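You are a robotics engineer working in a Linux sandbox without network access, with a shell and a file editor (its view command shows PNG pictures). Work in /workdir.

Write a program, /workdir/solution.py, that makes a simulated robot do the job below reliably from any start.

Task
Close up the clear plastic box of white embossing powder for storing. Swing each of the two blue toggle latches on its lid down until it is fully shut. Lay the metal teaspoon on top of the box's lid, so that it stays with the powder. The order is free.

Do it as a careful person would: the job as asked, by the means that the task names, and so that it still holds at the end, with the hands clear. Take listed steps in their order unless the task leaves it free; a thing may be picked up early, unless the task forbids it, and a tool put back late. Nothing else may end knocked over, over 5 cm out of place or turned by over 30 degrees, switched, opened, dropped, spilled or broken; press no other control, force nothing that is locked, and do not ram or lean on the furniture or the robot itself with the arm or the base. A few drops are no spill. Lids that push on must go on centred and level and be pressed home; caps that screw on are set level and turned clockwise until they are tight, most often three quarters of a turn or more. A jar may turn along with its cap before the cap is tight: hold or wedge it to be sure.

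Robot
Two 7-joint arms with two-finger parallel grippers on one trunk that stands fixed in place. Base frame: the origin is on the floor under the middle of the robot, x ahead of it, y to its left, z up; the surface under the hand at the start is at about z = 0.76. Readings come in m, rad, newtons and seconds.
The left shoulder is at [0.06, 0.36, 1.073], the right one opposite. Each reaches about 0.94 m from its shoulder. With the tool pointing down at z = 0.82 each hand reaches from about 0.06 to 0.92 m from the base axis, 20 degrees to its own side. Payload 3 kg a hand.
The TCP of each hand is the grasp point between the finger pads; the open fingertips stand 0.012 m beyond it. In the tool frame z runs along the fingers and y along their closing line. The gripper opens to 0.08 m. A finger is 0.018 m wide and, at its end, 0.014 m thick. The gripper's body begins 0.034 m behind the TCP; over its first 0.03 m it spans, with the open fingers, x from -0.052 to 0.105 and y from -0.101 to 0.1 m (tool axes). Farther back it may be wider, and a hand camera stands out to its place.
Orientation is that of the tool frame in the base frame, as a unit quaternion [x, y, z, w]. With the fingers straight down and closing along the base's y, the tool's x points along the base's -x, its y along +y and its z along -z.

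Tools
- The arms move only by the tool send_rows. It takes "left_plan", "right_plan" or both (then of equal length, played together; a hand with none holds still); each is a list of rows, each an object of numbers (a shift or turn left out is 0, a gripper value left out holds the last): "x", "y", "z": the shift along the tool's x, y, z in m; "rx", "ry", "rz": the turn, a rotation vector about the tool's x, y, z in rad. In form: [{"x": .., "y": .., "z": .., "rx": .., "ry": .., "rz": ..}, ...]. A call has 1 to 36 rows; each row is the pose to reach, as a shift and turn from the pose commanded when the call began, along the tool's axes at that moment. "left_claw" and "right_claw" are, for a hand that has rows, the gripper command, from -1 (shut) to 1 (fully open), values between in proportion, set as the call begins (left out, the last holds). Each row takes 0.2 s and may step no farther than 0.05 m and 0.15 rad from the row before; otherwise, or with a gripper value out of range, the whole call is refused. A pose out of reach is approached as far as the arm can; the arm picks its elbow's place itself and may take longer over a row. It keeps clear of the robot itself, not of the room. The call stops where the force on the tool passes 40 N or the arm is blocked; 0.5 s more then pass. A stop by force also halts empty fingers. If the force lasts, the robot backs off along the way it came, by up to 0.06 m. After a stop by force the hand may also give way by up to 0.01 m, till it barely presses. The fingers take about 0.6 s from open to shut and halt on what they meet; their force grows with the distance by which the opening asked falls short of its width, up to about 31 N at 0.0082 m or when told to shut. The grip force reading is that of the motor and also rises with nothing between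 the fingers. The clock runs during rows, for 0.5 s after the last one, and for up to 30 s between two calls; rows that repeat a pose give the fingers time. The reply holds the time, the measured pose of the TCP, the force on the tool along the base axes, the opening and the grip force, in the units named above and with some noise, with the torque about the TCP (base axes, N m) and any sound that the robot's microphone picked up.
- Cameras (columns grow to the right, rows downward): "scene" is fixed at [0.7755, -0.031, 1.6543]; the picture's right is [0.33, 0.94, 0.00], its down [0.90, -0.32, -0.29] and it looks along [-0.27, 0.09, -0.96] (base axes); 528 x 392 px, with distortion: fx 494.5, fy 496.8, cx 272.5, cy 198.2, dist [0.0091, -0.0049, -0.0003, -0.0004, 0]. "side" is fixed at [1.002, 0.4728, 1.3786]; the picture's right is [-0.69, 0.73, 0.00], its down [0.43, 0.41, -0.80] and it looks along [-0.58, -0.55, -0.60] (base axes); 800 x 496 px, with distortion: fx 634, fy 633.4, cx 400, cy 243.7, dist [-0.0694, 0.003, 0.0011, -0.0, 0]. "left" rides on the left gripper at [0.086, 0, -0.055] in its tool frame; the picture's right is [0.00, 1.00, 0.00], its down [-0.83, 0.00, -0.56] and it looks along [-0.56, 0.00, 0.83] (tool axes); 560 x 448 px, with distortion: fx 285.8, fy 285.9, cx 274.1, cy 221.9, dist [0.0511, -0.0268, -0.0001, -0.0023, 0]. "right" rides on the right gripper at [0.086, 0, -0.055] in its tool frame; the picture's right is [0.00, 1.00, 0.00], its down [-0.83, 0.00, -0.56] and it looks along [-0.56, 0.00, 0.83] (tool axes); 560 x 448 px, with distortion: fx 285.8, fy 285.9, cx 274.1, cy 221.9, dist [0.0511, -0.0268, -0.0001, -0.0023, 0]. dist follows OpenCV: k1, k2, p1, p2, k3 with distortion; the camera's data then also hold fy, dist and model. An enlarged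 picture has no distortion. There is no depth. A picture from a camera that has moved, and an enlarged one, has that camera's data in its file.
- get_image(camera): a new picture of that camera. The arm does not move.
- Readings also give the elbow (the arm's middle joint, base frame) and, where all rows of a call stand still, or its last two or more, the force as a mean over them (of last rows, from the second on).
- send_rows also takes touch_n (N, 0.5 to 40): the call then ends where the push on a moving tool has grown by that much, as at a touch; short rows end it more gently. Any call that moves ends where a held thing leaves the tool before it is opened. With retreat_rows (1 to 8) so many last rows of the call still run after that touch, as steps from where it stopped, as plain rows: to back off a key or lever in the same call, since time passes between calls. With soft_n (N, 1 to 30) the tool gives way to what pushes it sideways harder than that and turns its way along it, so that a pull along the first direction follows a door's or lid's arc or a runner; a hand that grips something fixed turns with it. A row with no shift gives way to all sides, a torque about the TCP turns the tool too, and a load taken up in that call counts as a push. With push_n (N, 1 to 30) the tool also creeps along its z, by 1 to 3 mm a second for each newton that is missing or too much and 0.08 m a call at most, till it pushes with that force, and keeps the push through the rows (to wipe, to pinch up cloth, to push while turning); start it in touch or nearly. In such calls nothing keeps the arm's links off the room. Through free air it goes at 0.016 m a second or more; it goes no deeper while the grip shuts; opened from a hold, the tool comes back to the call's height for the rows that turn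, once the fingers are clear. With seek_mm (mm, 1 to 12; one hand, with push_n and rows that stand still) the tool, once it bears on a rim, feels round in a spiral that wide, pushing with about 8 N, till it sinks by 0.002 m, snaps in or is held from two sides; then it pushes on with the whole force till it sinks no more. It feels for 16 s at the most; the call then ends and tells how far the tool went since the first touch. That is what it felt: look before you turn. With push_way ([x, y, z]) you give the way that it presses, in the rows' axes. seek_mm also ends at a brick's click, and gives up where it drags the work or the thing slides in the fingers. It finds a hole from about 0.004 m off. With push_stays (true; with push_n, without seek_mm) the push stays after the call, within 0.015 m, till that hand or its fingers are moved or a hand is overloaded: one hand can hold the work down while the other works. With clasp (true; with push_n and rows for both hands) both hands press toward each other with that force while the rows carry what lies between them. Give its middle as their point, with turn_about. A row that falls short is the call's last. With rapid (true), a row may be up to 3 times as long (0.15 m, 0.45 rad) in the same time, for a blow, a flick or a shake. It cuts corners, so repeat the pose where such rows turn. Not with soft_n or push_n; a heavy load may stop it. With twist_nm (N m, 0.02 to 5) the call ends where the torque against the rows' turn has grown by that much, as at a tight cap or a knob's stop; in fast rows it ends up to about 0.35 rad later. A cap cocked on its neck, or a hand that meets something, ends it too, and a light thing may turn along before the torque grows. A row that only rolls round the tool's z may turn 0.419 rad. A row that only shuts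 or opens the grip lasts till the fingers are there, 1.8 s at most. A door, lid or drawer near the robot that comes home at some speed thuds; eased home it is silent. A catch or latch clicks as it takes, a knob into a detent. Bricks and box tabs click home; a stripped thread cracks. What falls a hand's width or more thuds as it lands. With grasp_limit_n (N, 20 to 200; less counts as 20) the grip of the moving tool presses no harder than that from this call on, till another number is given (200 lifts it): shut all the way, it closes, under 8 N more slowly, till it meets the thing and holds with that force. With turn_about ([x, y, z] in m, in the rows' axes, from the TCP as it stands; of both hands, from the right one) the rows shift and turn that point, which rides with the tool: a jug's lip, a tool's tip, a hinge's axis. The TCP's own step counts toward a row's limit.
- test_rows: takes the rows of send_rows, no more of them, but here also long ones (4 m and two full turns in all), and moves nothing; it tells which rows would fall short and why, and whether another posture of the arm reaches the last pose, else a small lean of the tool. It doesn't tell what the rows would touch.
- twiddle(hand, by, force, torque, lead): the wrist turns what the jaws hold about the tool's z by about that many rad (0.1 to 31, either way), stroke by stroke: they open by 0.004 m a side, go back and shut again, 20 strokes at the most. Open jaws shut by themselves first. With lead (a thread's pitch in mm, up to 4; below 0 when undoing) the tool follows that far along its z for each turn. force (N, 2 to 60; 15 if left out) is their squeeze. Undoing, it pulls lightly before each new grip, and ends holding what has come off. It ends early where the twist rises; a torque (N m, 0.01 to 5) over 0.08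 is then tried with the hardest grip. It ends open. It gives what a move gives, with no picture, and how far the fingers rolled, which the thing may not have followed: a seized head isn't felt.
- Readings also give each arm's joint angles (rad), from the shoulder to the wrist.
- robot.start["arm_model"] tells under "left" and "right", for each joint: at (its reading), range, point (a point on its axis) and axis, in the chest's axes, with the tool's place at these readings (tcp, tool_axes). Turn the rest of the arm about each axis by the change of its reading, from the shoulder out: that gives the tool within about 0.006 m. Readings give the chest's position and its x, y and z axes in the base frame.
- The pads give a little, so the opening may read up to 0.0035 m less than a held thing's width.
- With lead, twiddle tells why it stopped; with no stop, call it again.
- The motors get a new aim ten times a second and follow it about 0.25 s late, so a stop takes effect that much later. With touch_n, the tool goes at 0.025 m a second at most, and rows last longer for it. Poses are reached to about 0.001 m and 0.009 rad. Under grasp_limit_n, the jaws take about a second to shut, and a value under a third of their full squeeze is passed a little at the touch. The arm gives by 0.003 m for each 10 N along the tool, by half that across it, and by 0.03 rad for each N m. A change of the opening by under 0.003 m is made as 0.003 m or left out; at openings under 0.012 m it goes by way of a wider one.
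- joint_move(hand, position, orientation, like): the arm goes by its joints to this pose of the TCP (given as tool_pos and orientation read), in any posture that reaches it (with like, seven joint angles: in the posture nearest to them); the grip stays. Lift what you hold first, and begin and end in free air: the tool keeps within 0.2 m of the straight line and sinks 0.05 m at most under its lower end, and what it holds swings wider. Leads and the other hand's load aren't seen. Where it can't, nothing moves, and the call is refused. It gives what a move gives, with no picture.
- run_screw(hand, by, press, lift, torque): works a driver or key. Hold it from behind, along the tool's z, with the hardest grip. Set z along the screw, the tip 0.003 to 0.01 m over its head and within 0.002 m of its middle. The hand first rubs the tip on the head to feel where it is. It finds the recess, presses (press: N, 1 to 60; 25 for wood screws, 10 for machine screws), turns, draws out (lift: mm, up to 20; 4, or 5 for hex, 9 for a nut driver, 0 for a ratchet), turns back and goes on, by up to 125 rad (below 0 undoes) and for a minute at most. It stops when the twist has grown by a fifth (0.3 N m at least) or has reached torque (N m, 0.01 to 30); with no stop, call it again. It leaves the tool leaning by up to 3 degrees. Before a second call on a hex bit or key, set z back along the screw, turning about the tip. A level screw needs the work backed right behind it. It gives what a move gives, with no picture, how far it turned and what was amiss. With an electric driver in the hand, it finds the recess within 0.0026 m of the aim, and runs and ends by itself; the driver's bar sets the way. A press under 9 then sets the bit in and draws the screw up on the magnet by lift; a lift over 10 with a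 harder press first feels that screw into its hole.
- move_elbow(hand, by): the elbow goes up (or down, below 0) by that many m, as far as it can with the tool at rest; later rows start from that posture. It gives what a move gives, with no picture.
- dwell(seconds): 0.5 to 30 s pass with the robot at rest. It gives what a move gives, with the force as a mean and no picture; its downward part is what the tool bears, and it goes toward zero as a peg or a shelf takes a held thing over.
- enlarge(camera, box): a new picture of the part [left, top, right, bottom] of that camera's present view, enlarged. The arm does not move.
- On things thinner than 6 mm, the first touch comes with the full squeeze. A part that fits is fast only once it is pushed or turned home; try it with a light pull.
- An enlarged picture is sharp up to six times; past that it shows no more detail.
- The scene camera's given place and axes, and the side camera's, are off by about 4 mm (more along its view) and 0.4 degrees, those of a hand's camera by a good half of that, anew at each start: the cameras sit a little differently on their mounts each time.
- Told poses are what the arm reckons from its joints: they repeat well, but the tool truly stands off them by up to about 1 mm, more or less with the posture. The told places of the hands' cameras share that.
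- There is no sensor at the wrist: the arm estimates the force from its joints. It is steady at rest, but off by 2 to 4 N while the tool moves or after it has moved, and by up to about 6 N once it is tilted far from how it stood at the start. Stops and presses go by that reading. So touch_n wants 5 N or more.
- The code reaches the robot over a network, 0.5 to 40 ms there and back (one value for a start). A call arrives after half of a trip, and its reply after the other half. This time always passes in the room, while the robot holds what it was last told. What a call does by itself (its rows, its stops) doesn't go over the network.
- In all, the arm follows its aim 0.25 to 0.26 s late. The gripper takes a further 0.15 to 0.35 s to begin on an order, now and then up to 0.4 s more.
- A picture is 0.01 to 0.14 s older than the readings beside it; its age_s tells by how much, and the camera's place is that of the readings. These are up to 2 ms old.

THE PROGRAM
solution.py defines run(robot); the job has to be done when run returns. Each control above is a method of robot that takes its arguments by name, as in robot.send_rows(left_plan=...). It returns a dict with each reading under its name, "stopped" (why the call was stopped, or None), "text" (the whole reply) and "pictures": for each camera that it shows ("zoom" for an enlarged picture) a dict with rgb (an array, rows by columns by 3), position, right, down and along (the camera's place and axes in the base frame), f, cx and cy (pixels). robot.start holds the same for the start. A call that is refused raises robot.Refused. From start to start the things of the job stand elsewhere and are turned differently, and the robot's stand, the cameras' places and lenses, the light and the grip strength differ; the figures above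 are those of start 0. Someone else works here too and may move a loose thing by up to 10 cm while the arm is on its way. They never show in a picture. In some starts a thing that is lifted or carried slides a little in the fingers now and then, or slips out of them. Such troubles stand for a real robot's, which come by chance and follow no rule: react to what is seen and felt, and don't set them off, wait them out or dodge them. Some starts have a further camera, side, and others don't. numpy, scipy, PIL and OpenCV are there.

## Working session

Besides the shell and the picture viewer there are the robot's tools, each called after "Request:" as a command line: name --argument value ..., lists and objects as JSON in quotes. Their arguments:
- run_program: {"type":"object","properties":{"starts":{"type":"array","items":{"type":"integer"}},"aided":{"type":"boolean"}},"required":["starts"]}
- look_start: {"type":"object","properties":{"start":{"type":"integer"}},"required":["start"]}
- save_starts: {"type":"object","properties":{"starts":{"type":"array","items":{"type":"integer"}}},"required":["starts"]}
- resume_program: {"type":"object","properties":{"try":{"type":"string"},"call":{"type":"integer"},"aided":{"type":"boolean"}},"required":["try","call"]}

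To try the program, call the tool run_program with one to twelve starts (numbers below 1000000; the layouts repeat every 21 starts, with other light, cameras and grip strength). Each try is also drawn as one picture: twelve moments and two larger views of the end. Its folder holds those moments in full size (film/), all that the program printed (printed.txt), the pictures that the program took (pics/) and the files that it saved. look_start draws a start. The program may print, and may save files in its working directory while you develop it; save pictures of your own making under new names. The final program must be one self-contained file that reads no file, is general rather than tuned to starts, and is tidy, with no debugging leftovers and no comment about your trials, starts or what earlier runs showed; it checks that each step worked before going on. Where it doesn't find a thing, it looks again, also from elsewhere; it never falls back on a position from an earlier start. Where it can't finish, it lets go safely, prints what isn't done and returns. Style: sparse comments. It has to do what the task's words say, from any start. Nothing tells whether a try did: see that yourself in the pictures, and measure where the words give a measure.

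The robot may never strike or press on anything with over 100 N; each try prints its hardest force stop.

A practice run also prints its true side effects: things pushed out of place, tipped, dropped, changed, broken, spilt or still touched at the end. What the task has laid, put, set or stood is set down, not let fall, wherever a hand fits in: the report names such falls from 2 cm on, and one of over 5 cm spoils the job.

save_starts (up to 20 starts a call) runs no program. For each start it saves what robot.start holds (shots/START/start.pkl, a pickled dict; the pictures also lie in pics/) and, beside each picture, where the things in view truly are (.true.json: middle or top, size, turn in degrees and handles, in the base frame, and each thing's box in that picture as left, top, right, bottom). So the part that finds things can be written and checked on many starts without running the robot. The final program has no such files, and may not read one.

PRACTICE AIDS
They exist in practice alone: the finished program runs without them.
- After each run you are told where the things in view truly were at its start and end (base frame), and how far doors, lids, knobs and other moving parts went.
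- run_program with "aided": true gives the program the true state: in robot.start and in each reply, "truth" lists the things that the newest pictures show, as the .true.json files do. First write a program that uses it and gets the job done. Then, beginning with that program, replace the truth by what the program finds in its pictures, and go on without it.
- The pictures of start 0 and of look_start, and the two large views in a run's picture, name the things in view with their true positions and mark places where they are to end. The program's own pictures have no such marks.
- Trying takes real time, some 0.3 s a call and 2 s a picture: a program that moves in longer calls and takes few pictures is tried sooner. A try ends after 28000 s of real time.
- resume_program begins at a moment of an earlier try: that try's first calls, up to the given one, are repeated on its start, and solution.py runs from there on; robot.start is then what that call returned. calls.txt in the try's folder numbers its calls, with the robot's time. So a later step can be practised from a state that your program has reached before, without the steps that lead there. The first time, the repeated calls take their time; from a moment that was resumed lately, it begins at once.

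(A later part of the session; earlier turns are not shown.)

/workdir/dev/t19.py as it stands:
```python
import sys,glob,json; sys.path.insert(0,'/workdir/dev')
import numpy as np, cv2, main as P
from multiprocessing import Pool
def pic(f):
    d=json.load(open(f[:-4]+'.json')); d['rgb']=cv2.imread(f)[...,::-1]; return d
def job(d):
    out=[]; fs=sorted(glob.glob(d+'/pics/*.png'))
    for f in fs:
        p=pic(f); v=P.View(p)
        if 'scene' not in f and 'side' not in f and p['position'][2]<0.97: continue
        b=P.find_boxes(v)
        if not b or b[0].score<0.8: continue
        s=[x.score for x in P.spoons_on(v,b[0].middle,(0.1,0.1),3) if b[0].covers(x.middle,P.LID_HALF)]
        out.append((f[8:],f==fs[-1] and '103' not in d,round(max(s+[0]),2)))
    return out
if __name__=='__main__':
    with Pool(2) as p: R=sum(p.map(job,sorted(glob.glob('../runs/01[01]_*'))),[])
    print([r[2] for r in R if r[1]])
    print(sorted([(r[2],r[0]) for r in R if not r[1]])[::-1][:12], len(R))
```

```bash
cd /workdir/dev; sed -n 400,800p main.py
```

```text
        start = self.stand(hand)
        turn = wrap(goal.heading - start.heading)
        heading = start.heading + turn if abs(turn) < 0.5 else easy_heading(hand, goal.position, goal.heading)
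        end = goal._replace(heading=heading)
        return [Stand(*(a + (b - a) * share for a, b in zip(start, end))) for share in shares]

    def rows(self, hand, stands):
        start, frame = self.pose(hand)
        steps = [[*frame.T @ (stand.position - start), *Rotation.from_matrix(frame.T @ stand.frame()).as_rotvec()]
                 for stand in stands]
        return [dict(zip(("x", "y", "z", "rx", "ry", "rz"), map(float, step))) for step in steps]

    def reaches(self, first, then):
        """Whether the hands could go to the first goals, and on to the others."""
        ways = {hand: self.line(hand, goal, np.linspace(0.1, 1, 10)) + [then[hand]] for hand, goal in first.items()}
        reply = self.robot.test_rows(**{hand + "_plan": self.rows(hand, way) for hand, way in ways.items()})
        return "short" not in reply["text"]

    def move(self, goals, step=0.04, claw=None, touch=None):
        """Goes straight to the goals and tells whether a touch of that force ended the way."""
        count = 1
        for hand, goal in goals.items():
            start, end = self.line(hand, goal, (0, 1))
            turn = abs(end.heading - start.heading) + np.linalg.norm(end.lean - start.lean)
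            count = max(count, np.linalg.norm(end.position - start.position) / step, turn / 0.13)
        shares = np.linspace(0, 1, int(np.ceil(count)) + 1)[1:]
        ways = {hand: self.line(hand, goal, shares) for hand, goal in goals.items()}
        options = {} if touch is None else {"touch_n": touch}
        if claw is not None:
            options.update({hand + "_claw": claw for hand in goals})
        for first in range(0, len(shares), 22):
            plans = {hand + "_plan": self.rows(hand, way[first:first + 22]) for hand, way in ways.items()}
            try:
                self.reading = self.robot.send_rows(**plans, **options)
            except self.robot.Refused as refusal:
                raise Setback(str(refusal)) from refusal
            self.winding = {hand: self.stand(hand).heading for hand in SIDE}
            stopped = self.reading["stopped"]
            if stopped and touch and "the force" in stopped:
                return True
            if stopped:
                raise Setback(stopped)
        if any(np.linalg.norm(self.pose(hand)[0] - goal.position) > 0.012 for hand, goal in goals.items()):
            raise Setback("a hand fell short of its goal")
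        return False

    def lift(self, hand, height, **options):
        return self.move({hand: self.stand(hand).shifted(height * UP)}, **options)

    def claw(self, hand, value):
        self.lift(hand, 0, claw=value)

    def rise(self, height=TRAVEL_Z, step=0.03):
        stands = {hand: self.stand(hand) for hand in SIDE}
        goals = {hand: stand.shifted((height - stand.position[2]) * UP)
                 for hand, stand in stands.items() if stand.position[2] < height - 0.005}
        if goals:
            self.move(goals, step)

    def park(self, hands=SIDE):
        self.rise()
        goals = {hand: aloft(hand, PARKING, 0) for hand in hands}
        if any(np.linalg.norm(self.pose(hand)[0] - goal.position) > 0.02 for hand, goal in goals.items()):
            self.move(goals, claw=1)

    def views(self):
        """Pictures of the table: from the fixed cameras with the arms aside, then from hands that pass over it."""
        self.park()
        yield from (self.look(camera) for camera in self.casts if camera not in SIDE)
        for spot in SURVEY:
            self.move({hand: aloft(hand, spot, -np.pi / 2) for hand in SIDE}, claw=1)
            yield from map(self.look, SIDE)


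# Finding and retrying

def search(views, find, failed=()):
    """The most promising sighting, marked down for failures there; looks on only while it is doubtful."""
    def promise(place):
        return place.score - 0.04 * sum(place.near(other, 0.03) for other in failed)

    seen = []
    for view in views:
        seen += find(view)
        if any(promise(place) > 0.76 for place in seen):
            break
    return max(seen, key=promise, default=None)


def persist(rig, name, find, attempt, guess=None):
    """Calls attempt(place) till it works, following its hints and searching anew when they lead nowhere."""
    failed = []
    for _ in range(ATTEMPTS):
        guess = guess or search(rig.views(), find, failed)
        if guess is None:
            raise Setback(f"the {name} was not found")
        try:
            return attempt(guess)
        except Setback as setback:
            print(f"Setback: {setback}.")
            failed.append(guess)
            guess = setback.hint if len(failed) % 4 else None
            rig.rise()
    raise Setback(f"{ATTEMPTS} attempts failed")


def confirm(name, sightings, expected, slack):
    """The best sighting of a thing, if that is where it was expected."""
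    if not sightings:
        raise Setback(f"the {name} is not in sight")
    if not sightings[0].near(expected, slack):
        raise Setback(f"the {name} is not where it was", sightings[0])
    return sightings[0]


# The latches

def latch_way(box, hand):
    """The way from the box's middle to the latch on that hand's side."""
    return level(box.yaw % np.pi) * SIDE[hand]


def latch_goals(box, hands, gap, height):
    """The fingers' flanks gap outside the hinges and their tips height above them, the cameras looking inward."""
    goals = {}
    for hand in hands:
        outward = latch_way(box, hand)
        position = box.middle + (HINGE_REACH + gap + HALF_FINGER) * outward + (height - HINGE_DEPTH + FINGERTIP) * UP
        goals[hand] = Stand(position, np.arctan2(-outward[1], -outward[0]))
    return goals


def see_box(rig, hands, expected, slack):
    """The box as the hands see it together (their errors largely cancel), and each one's view and sighting."""
    views = {hand: rig.look(hand) for hand in hands}
    found = {hand: find_boxes(view, expected) for hand, view in views.items()}
    confirm("box", ranked(sum(found.values(), []), 0), expected, slack + 0.004)
    own = {hand: boxes[0] for hand, boxes in found.items() if boxes}
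    turn = np.mean([wrap(box.yaw - expected.yaw, np.pi) for box in own.values()])
    box = Place(np.mean([box.middle for box in own.values()], 0), expected.yaw + turn)
    return confirm("box", [box], expected, slack), {hand: (views[hand], own[hand]) for hand in own}


def press_latches(rig, box, hands, gap):
    """Wipes a finger down past each latch, presses it in toward the box and looks whether it is shut."""
    rig.park([hand for hand in SIDE if hand not in hands])
    rig.move(latch_goals(box, hands, 0, 0.12), claw=1)
    box, _ = see_box(rig, hands, box, 0.03)
    rig.move(latch_goals(box, hands, gap, 0.04))
    see_box(rig, hands, box, 0.005)
    rig.move(latch_goals(box, hands, gap, 0.018), claw=-0.3)
    if not rig.move(latch_goals(box, hands, gap, -0.019), step=0.004, touch=8):
        rig.move(latch_goals(box, hands, 0.002, -0.019), step=0.001, touch=6)
        rig.move(latch_goals(box, hands, gap + 0.004, -0.019), step=0.005)
    rig.rise()
    rig.move(latch_goals(box, hands, 0, 0.12), claw=1)
    box, sights = see_box(rig, hands, box, 0.03)
    for hand in hands:
        if hand not in sights or not latch_is_shut(*sights[hand], latch_way(box, hand)):
            raise Setback(f"the {hand} latch is not seen to be shut", box)
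    return box


def shut_latches(rig):
    gaps = cycle((0.0105, 0.0115, 0.0125))

    def attempt(box):
        gap = next(gaps)
        together = rig.reaches(latch_goals(box, SIDE, 0, 0.12), latch_goals(box, SIDE, gap, -0.019))
        for hands in [list(SIDE)] if together else [[hand] for hand in SIDE]:
            box = press_latches(rig, box, hands, gap)
        return box

    return persist(rig, "box", find_boxes, attempt, search(rig.first_views.values(), find_boxes))


# The spoon

class Grip(NamedTuple):
    """How a hand takes the spoon. It keeps its lean till it lets go, so that the spoon stays level."""
    hand: str
    heading: float
    lean: np.ndarray

    def over(self, place, height):
        """The goal with the lower fingertip height above a place and the fingers closing across it."""
        stand = Stand(place.middle, self.heading + wrap(place.yaw - self.heading, np.pi), self.lean)
        dip = np.abs(self.lean[:2]) @ (0.024, HALF_FINGER)
        return {self.hand: stand.shifted((height + dip) * UP - FINGERTIP * stand.frame()[:, 2])}

    def opening(self):
        return -0.5 if self.lean.any() else 0.0


def grasp_spot(spoon):
    return spoon._replace(middle=spoon.points([GRASP_SPOT, 0, 0]))


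def lean_from(box, spoon):
    """The turn that tips a hand at the spoon away from the box, so that its body clears the lid."""
    beside = box.axes()[:2] @ (spoon.middle - box.middle)
    away = (beside - np.clip(beside, -LID_HALF, LID_HALF)) @ box.axes()[:2]
    gap = np.linalg.norm(away)
    return np.cross(UP, away / gap) * min(0.014 / (gap + 0.024), 0.25) if 0 < gap < 0.13 else np.zeros(3)


def choose_grip(rig, spoon, box, misses):
    """A grip that reaches the spoon. After misses: from its other end, or leaning past what may be in the way."""
    flip, roll = ((0, 0), (np.pi, 0), (0, 0.2), (0, -0.2))[misses // 2 % 4]
    lean = lean_from(box, grasp_spot(spoon))
    for hand in sorted(SIDE, key=lambda hand: abs(np.linalg.norm(spoon.middle[:2] - SHOULDER[hand]) - 0.5)):
        rig.park([other for other in SIDE if other != hand])
        for turn in (flip, flip + np.pi):
            heading = easy_heading(hand, spoon.middle, spoon.yaw, np.pi) + turn
            grip = Grip(hand, heading, lean @ down_frame(heading) if lean.any() else np.array([roll, 0.0, 0.0]))
            if rig.reaches(grip.over(spoon, 0.12), grip.over(spoon, 0)):
                return grip
    raise Setback("the spoon is out of reach")


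def lower(rig, grip, place, lowest):
    """Lowers the hand ever more slowly, to that height over a place or till it touches; tells the height reached."""
    for height, step, touch in ((0.019, 0.004, 8), (0.006, 0.002, 8), (lowest, 0.0007, 6)):
        if rig.move(grip.over(place, height), step=step, touch=touch):
            break
    return rig.pose(grip.hand)[0][2] - grip.over(place, 0)[grip.hand].position[2]


def sweep_past(rig, box, place):
    """Draws shut, tipped fingers toward the robot along the box's side at a place: over the lid's rim, then under."""
    beside = box.axes()[:2] @ (place.middle - box.middle)
    side = np.argmax(np.abs(beside) - LID_HALF)
    outward, along = box.axes()[side] * np.sign(beside[side]), box.axes()[1 - side]
    heading, run = np.arctan2(outward[1], outward[0]), -np.sign(along[0]) * (LID_HALF[1 - side] + 0.015) * along
    rim = box.middle + LID_HALF[side] * outward
    passes = [(Place(middle - run, heading), Place(middle + 1.3 * run, heading))
              for middle in (rim - 0.018 * outward, rim - LID_HEIGHT * UP)]
    for hand in sorted(SIDE, key=lambda hand: SIDE[hand] * outward[1]):
        rig.park([other for other in SIDE if other != hand])
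        grip = Grip(hand, heading, np.array([0.0, 0.6, 0.0]))
        if outward[0] < 0 and all(rig.reaches(grip.over(start, 0.12), grip.over(end, 0)) for start, end in passes):
            for start, end in passes:
                rig.move(grip.over(start, 0.12), claw=-1)
                rig.move(grip.over(end, lower(rig, grip, start, 0.005)), step=0.005, touch=10)
                rig.rise()
            return


def see_spoon(rig, grip, box, guess):
    """The spoon as seen from above a guess. One that lies or leans against the box is first swept clear."""
    rig.move(grip.over(guess, 0.12), claw=1)
    sightings = find_spoons(rig.look(grip.hand), box, guess)
    place = (sightings or [guess])[0]
    by_the_rim = box.covers(place.middle, LID_HALF + 0.022) and not box.covers(place.middle, LID_HALF - 0.045)
    if by_the_rim and not (sightings and place.middle[2] > TABLE_Z):
        sweep_past(rig, box, place)
        raise Setback("the spoon seemed to lie against the box")
    return confirm("spoon", sightings, guess, 0.03)


def check_spoon(rig, grip, spoon):
    seen = fit_spoon(rig.look(grip.hand), spoon, share_seen=0.35)
    if seen.score < 0.3 or not seen.near(spoon, 0.012):
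        raise Setback("the spoon is not where it was", spoon)


def pick_up(rig, grip, spoon):
    """Closes the fingers on the spoon's handle, with fresh looks on the way down."""
    rig.move(grip.over(grasp_spot(spoon), 0.07), claw=grip.opening())
    check_spoon(rig, grip, spoon)
    if lower(rig, grip, grasp_spot(spoon), 0.0015) > 0.007:
        raise Setback("the fingers did not get down beside the spoon", spoon)
    check_spoon(rig, grip, spoon)
    rig.claw(grip.hand, -1)
    if not rig.holds_handle(grip.hand):
        rig.claw(grip.hand, grip.opening())
        raise Setback("the fingers did not close on the handle", spoon)


def let_go(rig, grip):
    rig.claw(grip.hand, -0.5)
    rig.lift(grip.hand, 0.03, step=0.01)


def set_on_lid(rig, grip, box):
    """Carries the held spoon to the middle of the lid, lowers it till it bears there and lets go."""
    grip = grip._replace(heading=easy_heading(grip.hand, box.middle, box.yaw, np.pi))
    for _ in range(5):
        above = grip.over(box, 0.03)
        rig.rise(above[grip.hand].position[2], step=0.015)
        rig.move(above, step=0.025)
        found = find_boxes(rig.look(grip.hand), box)
        if not found:
            rig.lift(grip.hand, 0.08, step=0.02)
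            found = find_boxes(rig.look(grip.hand), box)
        if not found:
            break
        steady = found[0].near(box, 0.008)
        box = Place(np.array([*found[0].middle[:2], box.middle[2]]), found[0].yaw)
        if steady and abs(lower(rig, grip, box, -0.01)) < 0.007:
            found = find_boxes(rig.look(grip.hand), box)
            if found and found[0].near(box, 0.015) and rig.holds_handle(grip.hand):
                let_go(rig, grip)
                return box
    raise Setback("the spoon could not be set on the lid")


def put_back(rig, grip, spoon):
    rig.rise()
    rig.move(grip.over(grasp_spot(spoon), 0.09), step=0.025)
    lower(rig, grip, grasp_spot(spoon), 0.0015)
    let_go(rig, grip)


def check_laid(rig, hand, box):
    rig.move({hand: Stand(box.middle + 0.13 * UP, rig.stand(hand).heading)}, claw=1)
    view = rig.look(hand)
    box = (find_boxes(view, box) or [box])[0]
    spoons = ranked(spoons_on(view, box.middle, LID_HALF + 0.02, 3), 0.5)
    ends = [[-SPOON_HALF, 0, 0], [SPOON_HALF, 0, 0]]
    if not any(box.covers(spoon.middle, 0.03) and box.covers(spoon.points(ends), LID_HALF) for spoon in spoons):
        raise Setback("the spoon is not seen to lie well on the lid", box)


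def lay_spoon(rig, box):
    misses = 0

    def attempt(guess):
        nonlocal box, misses
        grip = choose_grip(rig, guess, box, misses)
        spoon = see_spoon(rig, grip, box, guess)
        misses += 1
        pick_up(rig, grip, spoon)
        misses = 0
        try:
            box = set_on_lid(rig, grip, box)
        except Setback as setback:
            if not rig.holds_handle(grip.hand):
                stand = rig.stand(grip.hand)
                below = box.middle[2] if box.covers(stand.position, LID_HALF + 0.03) else TABLE_Z
                raise Setback("the spoon slipped out", Place(np.array([*stand.position[:2], below]), stand.heading))
            put_back(rig, grip, spoon)
            box = search(rig.views(), find_boxes) or box
            raise Setback(str(setback), spoon)
        check_laid(rig, grip.hand, box)

    persist(rig, "spoon", lambda view: find_spoons(view, box), attempt)


def run(robot):
    rig = Rig(robot)
    undone = ["shutting the latches", "laying the spoon on the lid"]
    try:
        box = shut_latches(rig)
        undone.pop(0)
        lay_spoon(rig, box)
        undone.pop(0)
    except (Setback, robot.Refused) as trouble:
        print(f"Not done: {' and '.join(undone)} ({trouble}).")
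    try:
        rig.park()
    except (Setback, robot.Refused) as trouble:
        print(f"The hands are not parked ({trouble}).")
    if not undone:
        print("Done: both latches are shut and the spoon lies on the lid.")
```

```bash
cd /workdir; ls; ls -d */025* 025* 2>/dev/null; cat dev/devtail.py; cat dev/sc.py; cat dev/edge.py; cat dev/st.sh
```

```text
dev
pics
runs
shots
solution.py
start0
runs/025_start18
runs/025_start3
runs/025_start41


# ---- development logging ----
import functools as _ft, time as _t
_log = open("log.txt", "w", buffering=1)
np.set_printoptions(precision=4, suppress=True, linewidth=200)
def _fmt(r):
    if isinstance(r, Place): return "(%.4f %.4f %.4f %.1f s%.2f)" % (*r.middle, np.degrees(r.yaw), r.score)
    if isinstance(r, list): return " ".join(map(_fmt, r))
    return str(r)
_depth = [0]
def _wrap(name):
    f = globals()[name]
    @_ft.wraps(f)
    def g(*a, **k):
        _depth[0] += 1; t = _t.process_time()
        try: r = f(*a, **k)
        finally: _depth[0] -= 1
        if _depth[0] == 0: print(" ", name, _fmt(r), "%.1fs" % (_t.process_time() - t), file=_log)
        return r
    globals()[name] = g
for _n in ("find_boxes", "find_spoons", "fit_spoon", "latch_is_shut", "mount_error"): _wrap(_n)
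_move, _look, _reaches = Rig.move, Rig.look, Rig.reaches
def _m(self, goals, *a, **k):
    try: return _move(self, goals, *a, **k)
    finally:
        r = self.reading
        print("move t=%.1f" % r["clock"], k, *["%s %s err %s w%.4f F%s" % (h[0], self.pose(h)[0], np.round((self.pose(h)[0] - goals[h].position) * 1000, 1), r[h + "_grip_width"], np.round(r[h + "_ft_force"], 1)) for h in goals], (r.get("stopped") or "")[:90], r.get("heard") or "", file=_log)
def _l(self, c):
    print("look", c, file=_log); return _look(self, c)
def _r(self, *g):
    r = _reaches(self, *g); print("reaches", {h: (round(np.degrees(x.heading)), x.lean) for h, x in g[0].items()}, r, file=_log); return r
Rig.move, Rig.look, Rig.reaches = _m, _l, _r

_Sinit = Setback.__init__
def _si(self, why, hint=None):
    _Sinit(self, why, hint); print("SETBACK", why[:80], file=_log)
Setback.__init__ = _si
TRIALS=4; DY=30; LONG=0.6; SEED=2

def _rel(robot, box):
    t = {x["name"]: x for x in robot.get_image(camera="scene")["truth"]}; s = t.get("teaspoon"); b = t.get("powder box lid")
    if s is None or b is None: return "unseen"
    c = np.array(s["centre"]); loc = box.axes() @ (c - box.middle)
    return "%s z%.3f yaw %.0f tilt %s box %s" % (np.round(loc[:2], 3), c[2], np.degrees(wrap(np.radians(s["yaw"]) - box.yaw, np.pi)), s.get("tilt"), np.round((np.array(b["centre"][:2]) - box.middle[:2]) * 1000))
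_set, _sweep = set_on_lid, sweep_past
_todo = []
def set_on_lid(rig, grip, box):
    if not _todo: return _set(rig, grip, box)
    b, local, dyaw = _todo.pop(); p = b.points([*local, 0]); t = Place(p, b.yaw + np.radians(dyaw))
    grip = grip._replace(heading=easy_heading(grip.hand, p, t.yaw, np.pi))
    try: rig.rise(0.862); rig.move(grip.over(t, 0.03), step=0.025)
    except Setback: _todo.append((b, local, dyaw)); raise
    rig.claw(grip.hand, -0.5)
    way = (b.middle - p) / np.linalg.norm(b.middle - p)
    rig.move({grip.hand: rig.stand(grip.hand).shifted(0.02 * way)}, claw=-1); rig.claw(grip.hand, -1)
    print("drop", np.round(local, 3), round(dyaw), "->", _rel(rig.robot, b))
    raise Setback("test drop")
def sweep_past(rig, box, place):
    _sweep(rig, box, place); rig.rise(); print("  swept ->", _rel(rig.robot, box._replace(yaw=wrap(box.yaw, np.pi))))
ATTEMPTS = 24
def run(robot):
    rig = Rig(robot); box = shut_latches(rig); box = box._replace(yaw=wrap(box.yaw, np.pi))
    rng = np.random.default_rng(int(abs(robot.start["left_tool_pos"][0]) * 1e4) + SEED)
    for n in range(TRIALS):
        e, dyaw = rng.uniform(0.003, 0.02), rng.uniform(8, DY) * rng.choice([-1, 1])
        local = (rng.uniform(-0.08, 0.05), -0.07 - e) if rng.random() < LONG else (-0.092 - e, rng.uniform(-0.06, 0.01))
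        _todo[:] = [(box, local, dyaw)]; print("=== scenario", n, file=_log); t0 = rig.reading["clock"]
        try: lay_spoon(rig, box); ok = "OK"
        except Setback as x: ok = "FAILED " + str(x)
        rig.park(); print("  ->", ok, "%.0fs" % (rig.reading["clock"] - t0), _rel(robot, box))
        if ok != "OK": break
_run = run
def run(robot):
    t = robot.test_rows
    def tr(**k):
        r = t(**k)
        if "short" in r["text"]: print("   TEST", list(k), r["text"][:300].replace("\n", " "), file=_log)
        return r
    robot.test_rows = tr
    _run(robot)
#!/bin/sh
for d in /workdir/runs/$1*; do echo "$(basename $d): $(tr '\n' '|' < $d/printed.txt | cut -c1-400)"; grep "left the tool\|passed its" $d/log.txt | cut -c1-110; done
```

```bash
cd /workdir/runs; cat 025_start41/printed.txt | head -40; grep -n "could not be set" 025_start41/log.txt; n=$(grep -n "could not be set" 025_start41/log.txt | head -1 | cut -d: -f1); sed -n "$((n-32)),$((n+6))p" 025_start41/log.txt | cut -c1-230
```

```text
Setback: the spoon slipped out.
drop [-0.061 -0.082] 27 -> [-0.054 -0.09 ] z0.770 yaw 15 tilt 0 box [-0. -0.]
Setback: the spoon slipped out.
  swept -> [-0.202 -0.091] z0.768 yaw 18 tilt 2 box [-0. -0.]
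Setback: the spoon seemed to lie against the box.
Setback: the spoon could not be set on the lid.
  -> OK 217s [ 0.002 -0.001] z0.826 yaw -1 tilt 0 box [-0. -0.]
Setback: the spoon slipped out.
Setback: the spoon is not where it was.
drop [-0.101 -0.043] -9 -> [-0.082 -0.072] z0.770 yaw -35 tilt 5 box [-0. -0.]
Setback: the spoon slipped out.
  swept -> [-0.139 -0.102] z0.769 yaw -47 tilt 13 box [-0. -0.]
Setback: the spoon seemed to lie against the box.
  -> OK 128s [ 0.002 -0.002] z0.826 yaw -1 tilt 13 box [-0. -0.]
drop [-0.043 -0.087] 16 -> [-0.037 -0.092] z0.770 yaw 2 tilt 5 box [-0. -0.]
Setback: the spoon slipped out.
Setback: the fingers did not get down beside the spoon.
Setback: the fingers did not get down beside the spoon.
  swept -> [-0.04  -0.095] z0.770 yaw 5 tilt 5 box [ 3. -0.]
Setback: the spoon seemed to lie against the box.
Setback: the spoon slipped out.
Setback: the spoon is not where it was.
  -> OK 149s [0.003 0.002] z0.826 yaw -3 tilt 13 box [ 3. -0.]
drop [-0.109 -0.024] 19 -> [-0.12   0.023] z0.770 yaw 65 tilt 5 box [ 3. -0.]
Setback: the spoon slipped out.
Setback: the spoon is not where it was.
  -> OK 57s [0.002 0.006] z0.826 yaw -2 tilt 5 box [9. 1.]
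132:SETBACK the spoon could not be set on the lid
144:SETBACK the spoon could not be set on the lid
move t=135.2 {'step': 0.002, 'touch': 8} l [0.559  0.1559 0.7788] err [ 0.   0.2 -0.2] w0.0199 F[-1.3 -0.2 -0.3]  
move t=137.1 {'step': 0.0007, 'touch': 6} l [0.5589 0.156  0.7743] err [-0.1  0.3 -0.2] w0.0199 F[-0.9 -0.8  0.3]  
look left
  fit_spoon (0.5574 0.1577 0.7600 135.0 s0.80) 0.1s
move t=138.3 {'claw': -1} l [0.5589 0.156  0.7743] err [0. 0. 0.] w0.0055 F[-0.9 -0.9  0.4]  
move t=140.1 {} l [0.5594 0.1559 0.8616] err [ 0.5 -0.1 -0.1] w0.0051 F[-0.9 -2.  -1.2]  
move t=142.4 {'step': 0.025} l [0.7304 0.0183 0.8615] err [-0.2  0.  -0.2] w0.0051 F[-0.8 -0.1  1.3]  
look left
  find_boxes (0.7336 0.0091 0.8200 -63.4 s0.81) (0.7515 -0.0271 0.8200 -63.6 s0.78) 0.1s
move t=143.3 {'step': 0.025} l [0.7328 0.0103 0.8619] err [-0.3  0.1  0.2] w0.0051 F[-1.   0.5  0.5]  
look left
  find_boxes (0.7185 0.0400 0.8198 -63.4 s0.84) (0.7366 0.0040 0.8198 -63.4 s0.78) 0.1s
move t=144.3 {'step': 0.025} l [0.7183 0.0407 0.8621] err [ 0.3 -0.4  0.4] w0.0051 F[ 0.3 -1.  -1.2]  
look left
  find_boxes (0.7310 0.0146 0.8197 -63.4 s0.95) 0.1s
move t=145.5 {'step': 0.025} l [0.7303 0.0159 0.8617] err [-0.3  0.2 -0. ] w0.0051 F[-0.6 -1.9 -1.6]  
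look left
  find_boxes (0.7308 0.0148 0.8197 -63.4 s0.95) (0.7517 -0.0268 0.8198 -63.4 s0.76) 0.1s
move t=146.7 {'step': 0.004, 'touch': 8} l [0.7306 0.0164 0.8509] err [0.2 0.5 0.2] w0.0051 F[-0.6 -1.5 -0.6]  
move t=148.7 {'step': 0.002, 'touch': 8} l [0.731  0.0156 0.8379] err [ 0.6 -0.3  0.2] w0.0051 F[ 0.2 -0.4  1.1]  
move t=151.9 {'step': 0.0007, 'touch': 6} l [0.7307 0.0157 0.8315] err [ 0.3 -0.2  9.8] w0.0051 F[-0.4 -0.4  1. ] stopped in row 14 (left hand): the force on the tool changed by as much as was asked; the  
look left
  find_boxes (0.7390 -0.0020 0.8203 -63.5 s0.88) 0.1s
move t=153.1 {} l [0.7302 0.0163 0.8617] err [-0.5  0.6 -0. ] w0.0051 F[-0.4 -3.  -1.8]  
move t=153.8 {'step': 0.025} l [0.7303 0.0161 0.8613] err [-0.1  0.2 -0.4] w0.0051 F[-0.5 -2.7 -1.7]  
look left
  find_boxes (0.7306 0.0150 0.8198 -63.4 s0.95) (0.7513 -0.0265 0.8199 -63.5 s0.76) 0.1s
move t=155.1 {'step': 0.004, 'touch': 8} l [0.7303 0.0159 0.8513] err [ 0.1 -0.2  0.6] w0.0051 F[ 0.4 -2.7 -0.5]  
move t=157.0 {'step': 0.002, 'touch': 8} l [0.73   0.016  0.8376] err [-0.2 -0.1 -0.1] w0.0051 F[-0.6 -2.3  0.9]  
move t=160.4 {'step': 0.0007, 'touch': 6} l [0.7302 0.0162 0.8315] err [0.  0.1 9.8] w0.0051 F[-0.4 -1.9  1.5] stopped in row 14 (left hand): the force on the tool changed by as much as was asked; the  
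look left
  find_boxes (0.7397 -0.0033 0.8205 -63.5 s0.87) 0.1s
SETBACK the spoon could not be set on the lid
move t=161.4 {} l [0.73   0.0159 0.89  ] err [-0.2 -0.3  0. ] w0.0051 F[ 0.7  0.2 -3. ]  
move t=163.7 {'step': 0.025} l [0.5586 0.1559 0.8624] err [-0.4  0.2 -0.6] w0.0047 F[ 0.  -1.5  0. ]  
move t=167.8 {'step': 0.004, 'touch': 8} l [0.559  0.1552 0.7918] err [ 0.  -0.5 -0.2] w0.0047 F[-2.  -0.1 -0.4]  
move t=169.8 {'step': 0.002, 'touch': 8} l [0.5587 0.1556 0.7791] err [-0.3 -0.1  0.1] w0.0047 F[-1.7  0.1  0. ]  
move t=171.7 {'step': 0.0007, 'touch': 6} l [0.5588 0.1557 0.7745] err [-0.2  0.   0. ] w0.0047 F[-1.9  0.2  0.3]  
move t=172.8 {'claw': -0.5} l [0.5588 0.1556 0.7745] err [ 0.  -0.1  0. ] w0.0199 F[-1.8  0.1  0.6]  
```

```bash
cd /workdir/runs; cat 025_start18/printed.txt | head -50; tail -70 025_start18/log.txt | cut -c1-220
```

```text
drop [-0.095 -0.036] 29 -> [-0.139  0.024] z0.769 yaw -82 tilt 13 box [-1.  0.]
Setback: the spoon slipped out.
Setback: the spoon is not where it was.
Setback: the spoon slipped out.
Setback: the spoon is not where it was.
Setback: the spoon is not where it was.
  -> OK 152s [ 0.01 -0.  ] z0.827 yaw 0 tilt 176 box [-1. -1.]
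drop [-0.007 -0.089] -17 -> [-0.03  -0.126] z0.771 yaw 3 tilt 176 box [-1. -1.]
Setback: the spoon slipped out.
Setback: the spoon is not where it was.
Setback: the spoon slipped out.
Setback: the spoon is not where it was.
  -> OK 82s [-0.     0.002] z0.827 yaw 0 tilt 176 box [-1.  0.]
drop [-0.097 -0.049] -15 -> [-0.092 -0.051] z0.827 yaw -18 tilt 176 box [-1.  0.]
Setback: the spoon slipped out.
Setback: the spoon is not where it was.
Setback: the spoon slipped out.
Setback: the spoon is not where it was.
Setback: the spoon slipped out.
  -> OK 109s [ 0.015 -0.006] z0.827 yaw -1 tilt 176 box [-6. -3.]
Setback: the spoon slipped out.
  swept -> [-0.163 -0.031] z0.771 yaw -22 tilt 176 box [-6. -3.]
Setback: the spoon seemed to lie against the box.
drop [-0.11  -0.037] -29 -> [-0.092 -0.034] z0.827 yaw -31 tilt 176 box [-6. -3.]
Setback: the spoon slipped out.
Setback: the spoon is not where it was.
Setback: the spoon is not where it was.
Setback: a hand fell short of its goal.
Setback: the spoon is not where it was.
Setback: the spoon is not where it was.
  swept -> [-0.098 -0.024] z0.827 yaw -31 tilt 176 box [2. 7.]
Setback: the spoon seemed to lie against the box.
Setback: the spoon is not where it was.
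Setback: a hand fell short of its goal.
Setback: the spoon is not where it was.
Setback: the spoon is not where it was.
Setback: the spoon is not where it was.
Setback: the spoon is not where it was.
Setback: the spoon is not where it was.
Setback: the spoon is not where it was.
Setback: the spoon is not where it was.
Setback: the spoon is not where it was.
Setback: the spoon is not where it was.
Setback: the spoon is not where it was.
Setback: the spoon is not where it was.
Setback: a hand fell short of its goal.
Setback: the spoon is not where it was.
  -> FAILED 24 attempts failed 600s [-0.094 -0.035] z0.827 yaw -30 tilt 176 box [-9. -2.]
move t=882.9 {'claw': 1} r [ 0.4998 -0.4803  1.0011] err [-0.2 -0.3  1.1] w0.0801 F[-1.7 -0.9 -0.1]  
reaches {'left': (-92, array([-0.1273, -0.2151,  0.    ]))} True
move t=885.6 {'claw': 1} l [0.6546 0.0348 0.9469] err [-0.   1.2 -1. ] w0.0801 F[-1.6  1.2  0.9]  
look left
  find_spoons (0.6591 0.0377 0.8112 -94.1 s0.83) 0.8s
move t=887.9 {'claw': -0.5} l [0.6575 0.0426 0.8986] err [-0.5 -1.8  0.7] w0.0203 F[-1.7 -0.7 -0.3]  
look left
  fit_spoon (0.6587 0.0351 0.8112 -93.8 s0.81) 0.0s
move t=891.1 {'step': 0.004, 'touch': 8} l [0.6578 0.0448 0.846 ] err [-0.2  0.4 -0.9] w0.0203 F[-1.6  0.4  1.4]  
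move t=893.0 {'step': 0.002, 'touch': 8} l [0.6583 0.045  0.8351] err [0.3 0.6 1.2] w0.0203 F[-1.3 -1.2  1. ]  
move t=895.4 {'step': 0.0007, 'touch': 6} l [0.6585 0.0438 0.8306] err [ 0.5 -0.6  1.2] w0.0203 F[-3.  0.  2.]  
look left
  fit_spoon (0.6582 0.0243 0.8112 -94.5 s0.43) 0.0s
SETBACK the spoon is not where it was
move t=896.4 {} l [0.6576 0.0438 0.8885] err [-0.9  0.  -1.5] w0.0203 F[-2.5 -0.7 -0.5]  
   TEST ['left_plan'] left hand would fall short: row 10, 11 (row 10: joint 1, 7 at its end (1 is at the shoulder); short by 0.003 m and 0.14 rad; another posture of the arm reaches the last pose)
reaches {'left': (86, array([0.1363, 0.2096, 0.    ]))} False
reaches {'left': (266, array([-0.1363, -0.2096,  0.    ]))} True
move t=897.9 {'claw': 1} l [0.6582 0.0406 0.9479] err [ 0.6  0.3 -0.1] w0.0796 F[-3.6  0.1 -0.5]  
look left
  find_spoons (0.6588 0.0376 0.8112 -93.5 s0.83) 0.8s
move t=900.2 {'claw': -0.5} l [0.6572 0.0445 0.898 ] err [-0.4  0.3 -0. ] w0.0198 F[-1.8  0.9  0.9]  
look left
  fit_spoon (0.6588 0.0350 0.8112 -94.0 s0.80) 0.0s
move t=903.4 {'step': 0.004, 'touch': 8} l [0.6576 0.0434 0.8473] err [ 0.  -0.8  0.3] w0.0198 F[-0.6 -0.5  0.1]  
move t=905.3 {'step': 0.002, 'touch': 8} l [0.6581 0.0443 0.8335] err [ 0.5  0.1 -0.5] w0.0198 F[-1.3  0.1  0.3]  
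move t=907.1 {'step': 0.0007, 'touch': 6} l [0.6575 0.0448 0.8304] err [-0.1  0.6  0.9] w0.0198 F[-1.5  1.   0.3]  
look left
  fit_spoon (0.6574 0.0238 0.8112 -96.0 s0.38) 0.1s
SETBACK the spoon is not where it was
move t=908.1 {} l [0.6574 0.0443 0.8891] err [-0.1 -0.5 -0.9] w0.0198 F[0.  0.6 0.2]  
reaches {'left': (87, array([0.1339, 0.2111, 0.    ]))} True
move t=915.0 {'claw': 1} l [0.6569 0.0416 0.946 ] err [-0.5  1.4 -2. ] w0.0801 F[-2.8  0.1  1.2]  
look left
  find_spoons (0.6577 0.0383 0.8112 -94.6 s0.81) (0.6685 -0.0497 0.8112 112.3 s0.66) 0.7s
SETBACK a hand fell short of its goal
move t=917.0 {'claw': -0.5} l [0.6574 0.0437 0.9426] err [ 0.8 -1.2 44.6] w0.0198 F[-0.4  0.3 -1.6]  
move t=920.1 {'claw': 1} l [0.5001 0.4801 1.0002] err [0.1 0.1 0.2] w0.0798 F[-2.1 -0.1 -0.7] r [ 0.5    -0.4804  0.9998] err [ 0.  -0.4 -0.2] w0.0801 F[-0.7 -0.7 -0.9]  
look scene
  find_spoons (0.6561 0.0318 0.8112 -91.8 s0.85) (0.6487 0.0304 0.7600 -91.9 s0.83) 1.6s
look side
  find_spoons (0.6523 0.0282 0.8112 -86.2 s0.74) (0.6717 -0.0597 0.8112 116.1 s0.65) 1.8s
move t=926.8 {'claw': 1} l [0.4201 0.4494 0.9999] err [ 0.1 -0.6 -0.1] w0.0798 F[-0.5 -1.2 -0.8] r [ 0.4196 -0.4495  0.9998] err [-0.4  0.5 -0.2] w0.0801 F[-0.8 -2.  -1.5]  
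look left
  find_spoons  1.8s
look right
  find_spoons  1.7s
move t=933.3 {'claw': 1} l [0.4195 0.1501 0.9999] err [-0.5  0.1 -0.1] w0.0798 F[-2.2 -1.3  1.4] r [ 0.4202 -0.1514  0.9997] err [ 0.2 -1.4 -0.3] w0.0801 F[-1.4 -2.1 -1.7]  
look left
  find_spoons  1.7s
look right
  find_spoons  1.7s
move t=939.0 {'claw': 1} l [0.6805 0.1492 0.9987] err [ 0.5 -0.8 -1.3] w0.0798 F[-1.  -0.5 -0.3] r [ 0.6799 -0.1499  1.0007] err [-0.1  0.1  0.7] w0.0801 F[-0.7  0.1 -0.8]  
look left
  find_spoons (0.6579 0.0358 0.8112 -92.8 s0.78) 1.9s
look right
  find_spoons  1.8s
move t=945.7 {'claw': 1} l [0.6802 0.4508 0.9979] err [ 0.2  0.8 -2.1] w0.0798 F[-3.3 -0.3 -0.2] r [ 0.6783 -0.4479  1.0001] err [-1.7  2.1  0.1] w0.0801 F[-0.4 -0.7 -2.7]  
look left
  find_spoons (0.6574 0.0329 0.8112 -92.0 s0.70) 1.9s
look right
  find_spoons  1.8s
move t=952.6 {'claw': 1} l [0.5002 0.4803 1.0007] err [0.2 0.3 0.7] w0.0798 F[-1.9 -0.2 -0.6]  
reaches {'right': (116, array([0.2, 0. , 0. ]))} True
move t=955.1 {'claw': 1} r [ 0.6692 -0.0606  0.9474] err [-0.4  0.2 -0.4] w0.0801 F[-0.9 -1.7 -1.2]  
look right
  find_spoons (0.6583 0.0368 0.8112 -91.0 s0.80) 0.7s
SETBACK the spoon is not where it was
SETBACK 24 attempts failed
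move t=960.2 {'claw': 1} l [0.5001 0.48   0.9997] err [ 0.1  0.  -0.3] w0.0798 F[-2.2  0.1 -0.8] r [ 0.5002 -0.481   0.9976] err [ 0.2 -1.  -2.4] w0.0801 F[-1.   0.2 -1.1]  
```

```bash
cd /workdir/dev; cp main.py main_v3.py; cat t21.py | head -60; grep -n "fell short" -A1 ../runs/025_start18/log.txt | cut -c1-200; ls ../runs/025_start41 ../runs/025_start41/pics | head -30
```

```text
from t19 import *
import re
def tool(p):
    ax=np.column_stack([p[k] for k in ('right','down','along')]); C=np.array([[0,1,0],[-0.8290,0,-0.5592],[-0.5592,0,0.8290]]).T
    R=ax@C.T; return np.array(p['position'])-R@[0.086,0,-0.055],R
def entries(d):
    "pictures of a run with the log lines that follow them"
    fs=[f for f in sorted(glob.glob(d+'/pics/*.png')) if '/000_' not in f]; L=open(d+'/log.txt').read().split('\n')
    idx=[i for i,l in enumerate(L) if l.startswith('look')]; out=[]; k=0
    for i in idx:
        cam=L[i].split()[1]
        while k<len(fs) and not fs[k].endswith(cam+'.png'): k+=1
        if k>=len(fs): break
        w=next((float(re.findall(r'w(0\.\d+)',l)[0]) for l in L[i::-1] if l.startswith('move')),0.08)
        out.append((fs[k],cam,w,L[i+1])); k+=1
    return out
def view(d,f,cam,w):
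    p=pic(f); c=P.colour_cast(pic(d+f'/pics/000_{cam}.png')); v=P.View(p,c)
    if cam in P.SIDE:
        p0=pic(d+f'/pics/000_{cam}.png'); v.position+=v.axes@P.mount_error(P.View(p0,c),*tool(p0)); v.hide_fingers(*tool(p),w)
    return v
def job(d):
    out=[]; rng=np.random.default_rng(0)
    for f,cam,w,l in entries(d)[:60]:
        m=re.match(r'  fit_spoon \((\S+) (\S+) (\S+) (\S+) s(\S+)\)',l)
        if not m: continue
        x,y,z,a,s=map(float,m.groups()); g=P.Place(np.array([x,y,z]),np.radians(a)); v=view(d,f,cam,w)
        t=P.fit_spoon(v,g,0.35); neg=[]
        for _ in range(8):
            q=P.Place(g.middle+P.level(rng.uniform(0,7))*rng.uniform(0.02,0.06),g.yaw+rng.normal()*0.2)
            r=P.fit_spoon(v,q,0.35); neg.append(r.score if r.near(q,0.012) else -1)
        out.append((f[8:],round(v.position[2]-z,3),s,round(t.score,2),round(max(neg),2)))
    return out
if __name__=='__main__':
    with Pool(2) as p: R=sum(p.map(job,sorted(glob.glob('../runs/01[014]_*'))),[])
    for r in sorted(R,key=lambda r:r[3])[:16]: print(*r)
    print(np.sort([r[4] for r in R])[::-1][:20],len(R))
494:SETBACK a hand fell short of its goal
495-move t=488.8 {'step': 0.025} l [ 0.7183 -0.0178  0.8656] err [-15.9  16.8   0.1] w0.0055 F[-3.2  0.7  0.7]  
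--
507:SETBACK a hand fell short of its goal
508-reaches {'left': (-95, array([-0.1326, -0.2119,  0.    ]))} True
--
610:SETBACK a hand fell short of its goal
611-move t=639.2 {'step': 0.025} l [ 0.7119 -0.0261  0.8568] err [-14.4  18.1  -0.8] w0.0057 F[-2.2 -0.2 -0.7]  
--
623:SETBACK a hand fell short of its goal
624-reaches {'left': (-94, array([-0.1375, -0.2088,  0.    ]))} True
--
866:SETBACK a hand fell short of its goal
867-move t=917.0 {'claw': -0.5} l [0.6574 0.0437 0.9426] err [ 0.8 -1.2 44.6] w0.0198 F[-0.4  0.3 -1.6]  
../runs/025_start41:
calls.txt
film
film.png
log.txt
pics
printed.txt
solution.py

../runs/025_start41/pics:
000_left.json
000_left.png
000_right.json
000_right.png
000_scene.json
000_scene.png
000_side.json
000_side.png
003_left.json
003_left.png
004_right.json
004_right.png
007_left.json
007_left.png
008_right.json
008_right.png
016_left.json
016_left.png
017_right.json
017_right.png
```

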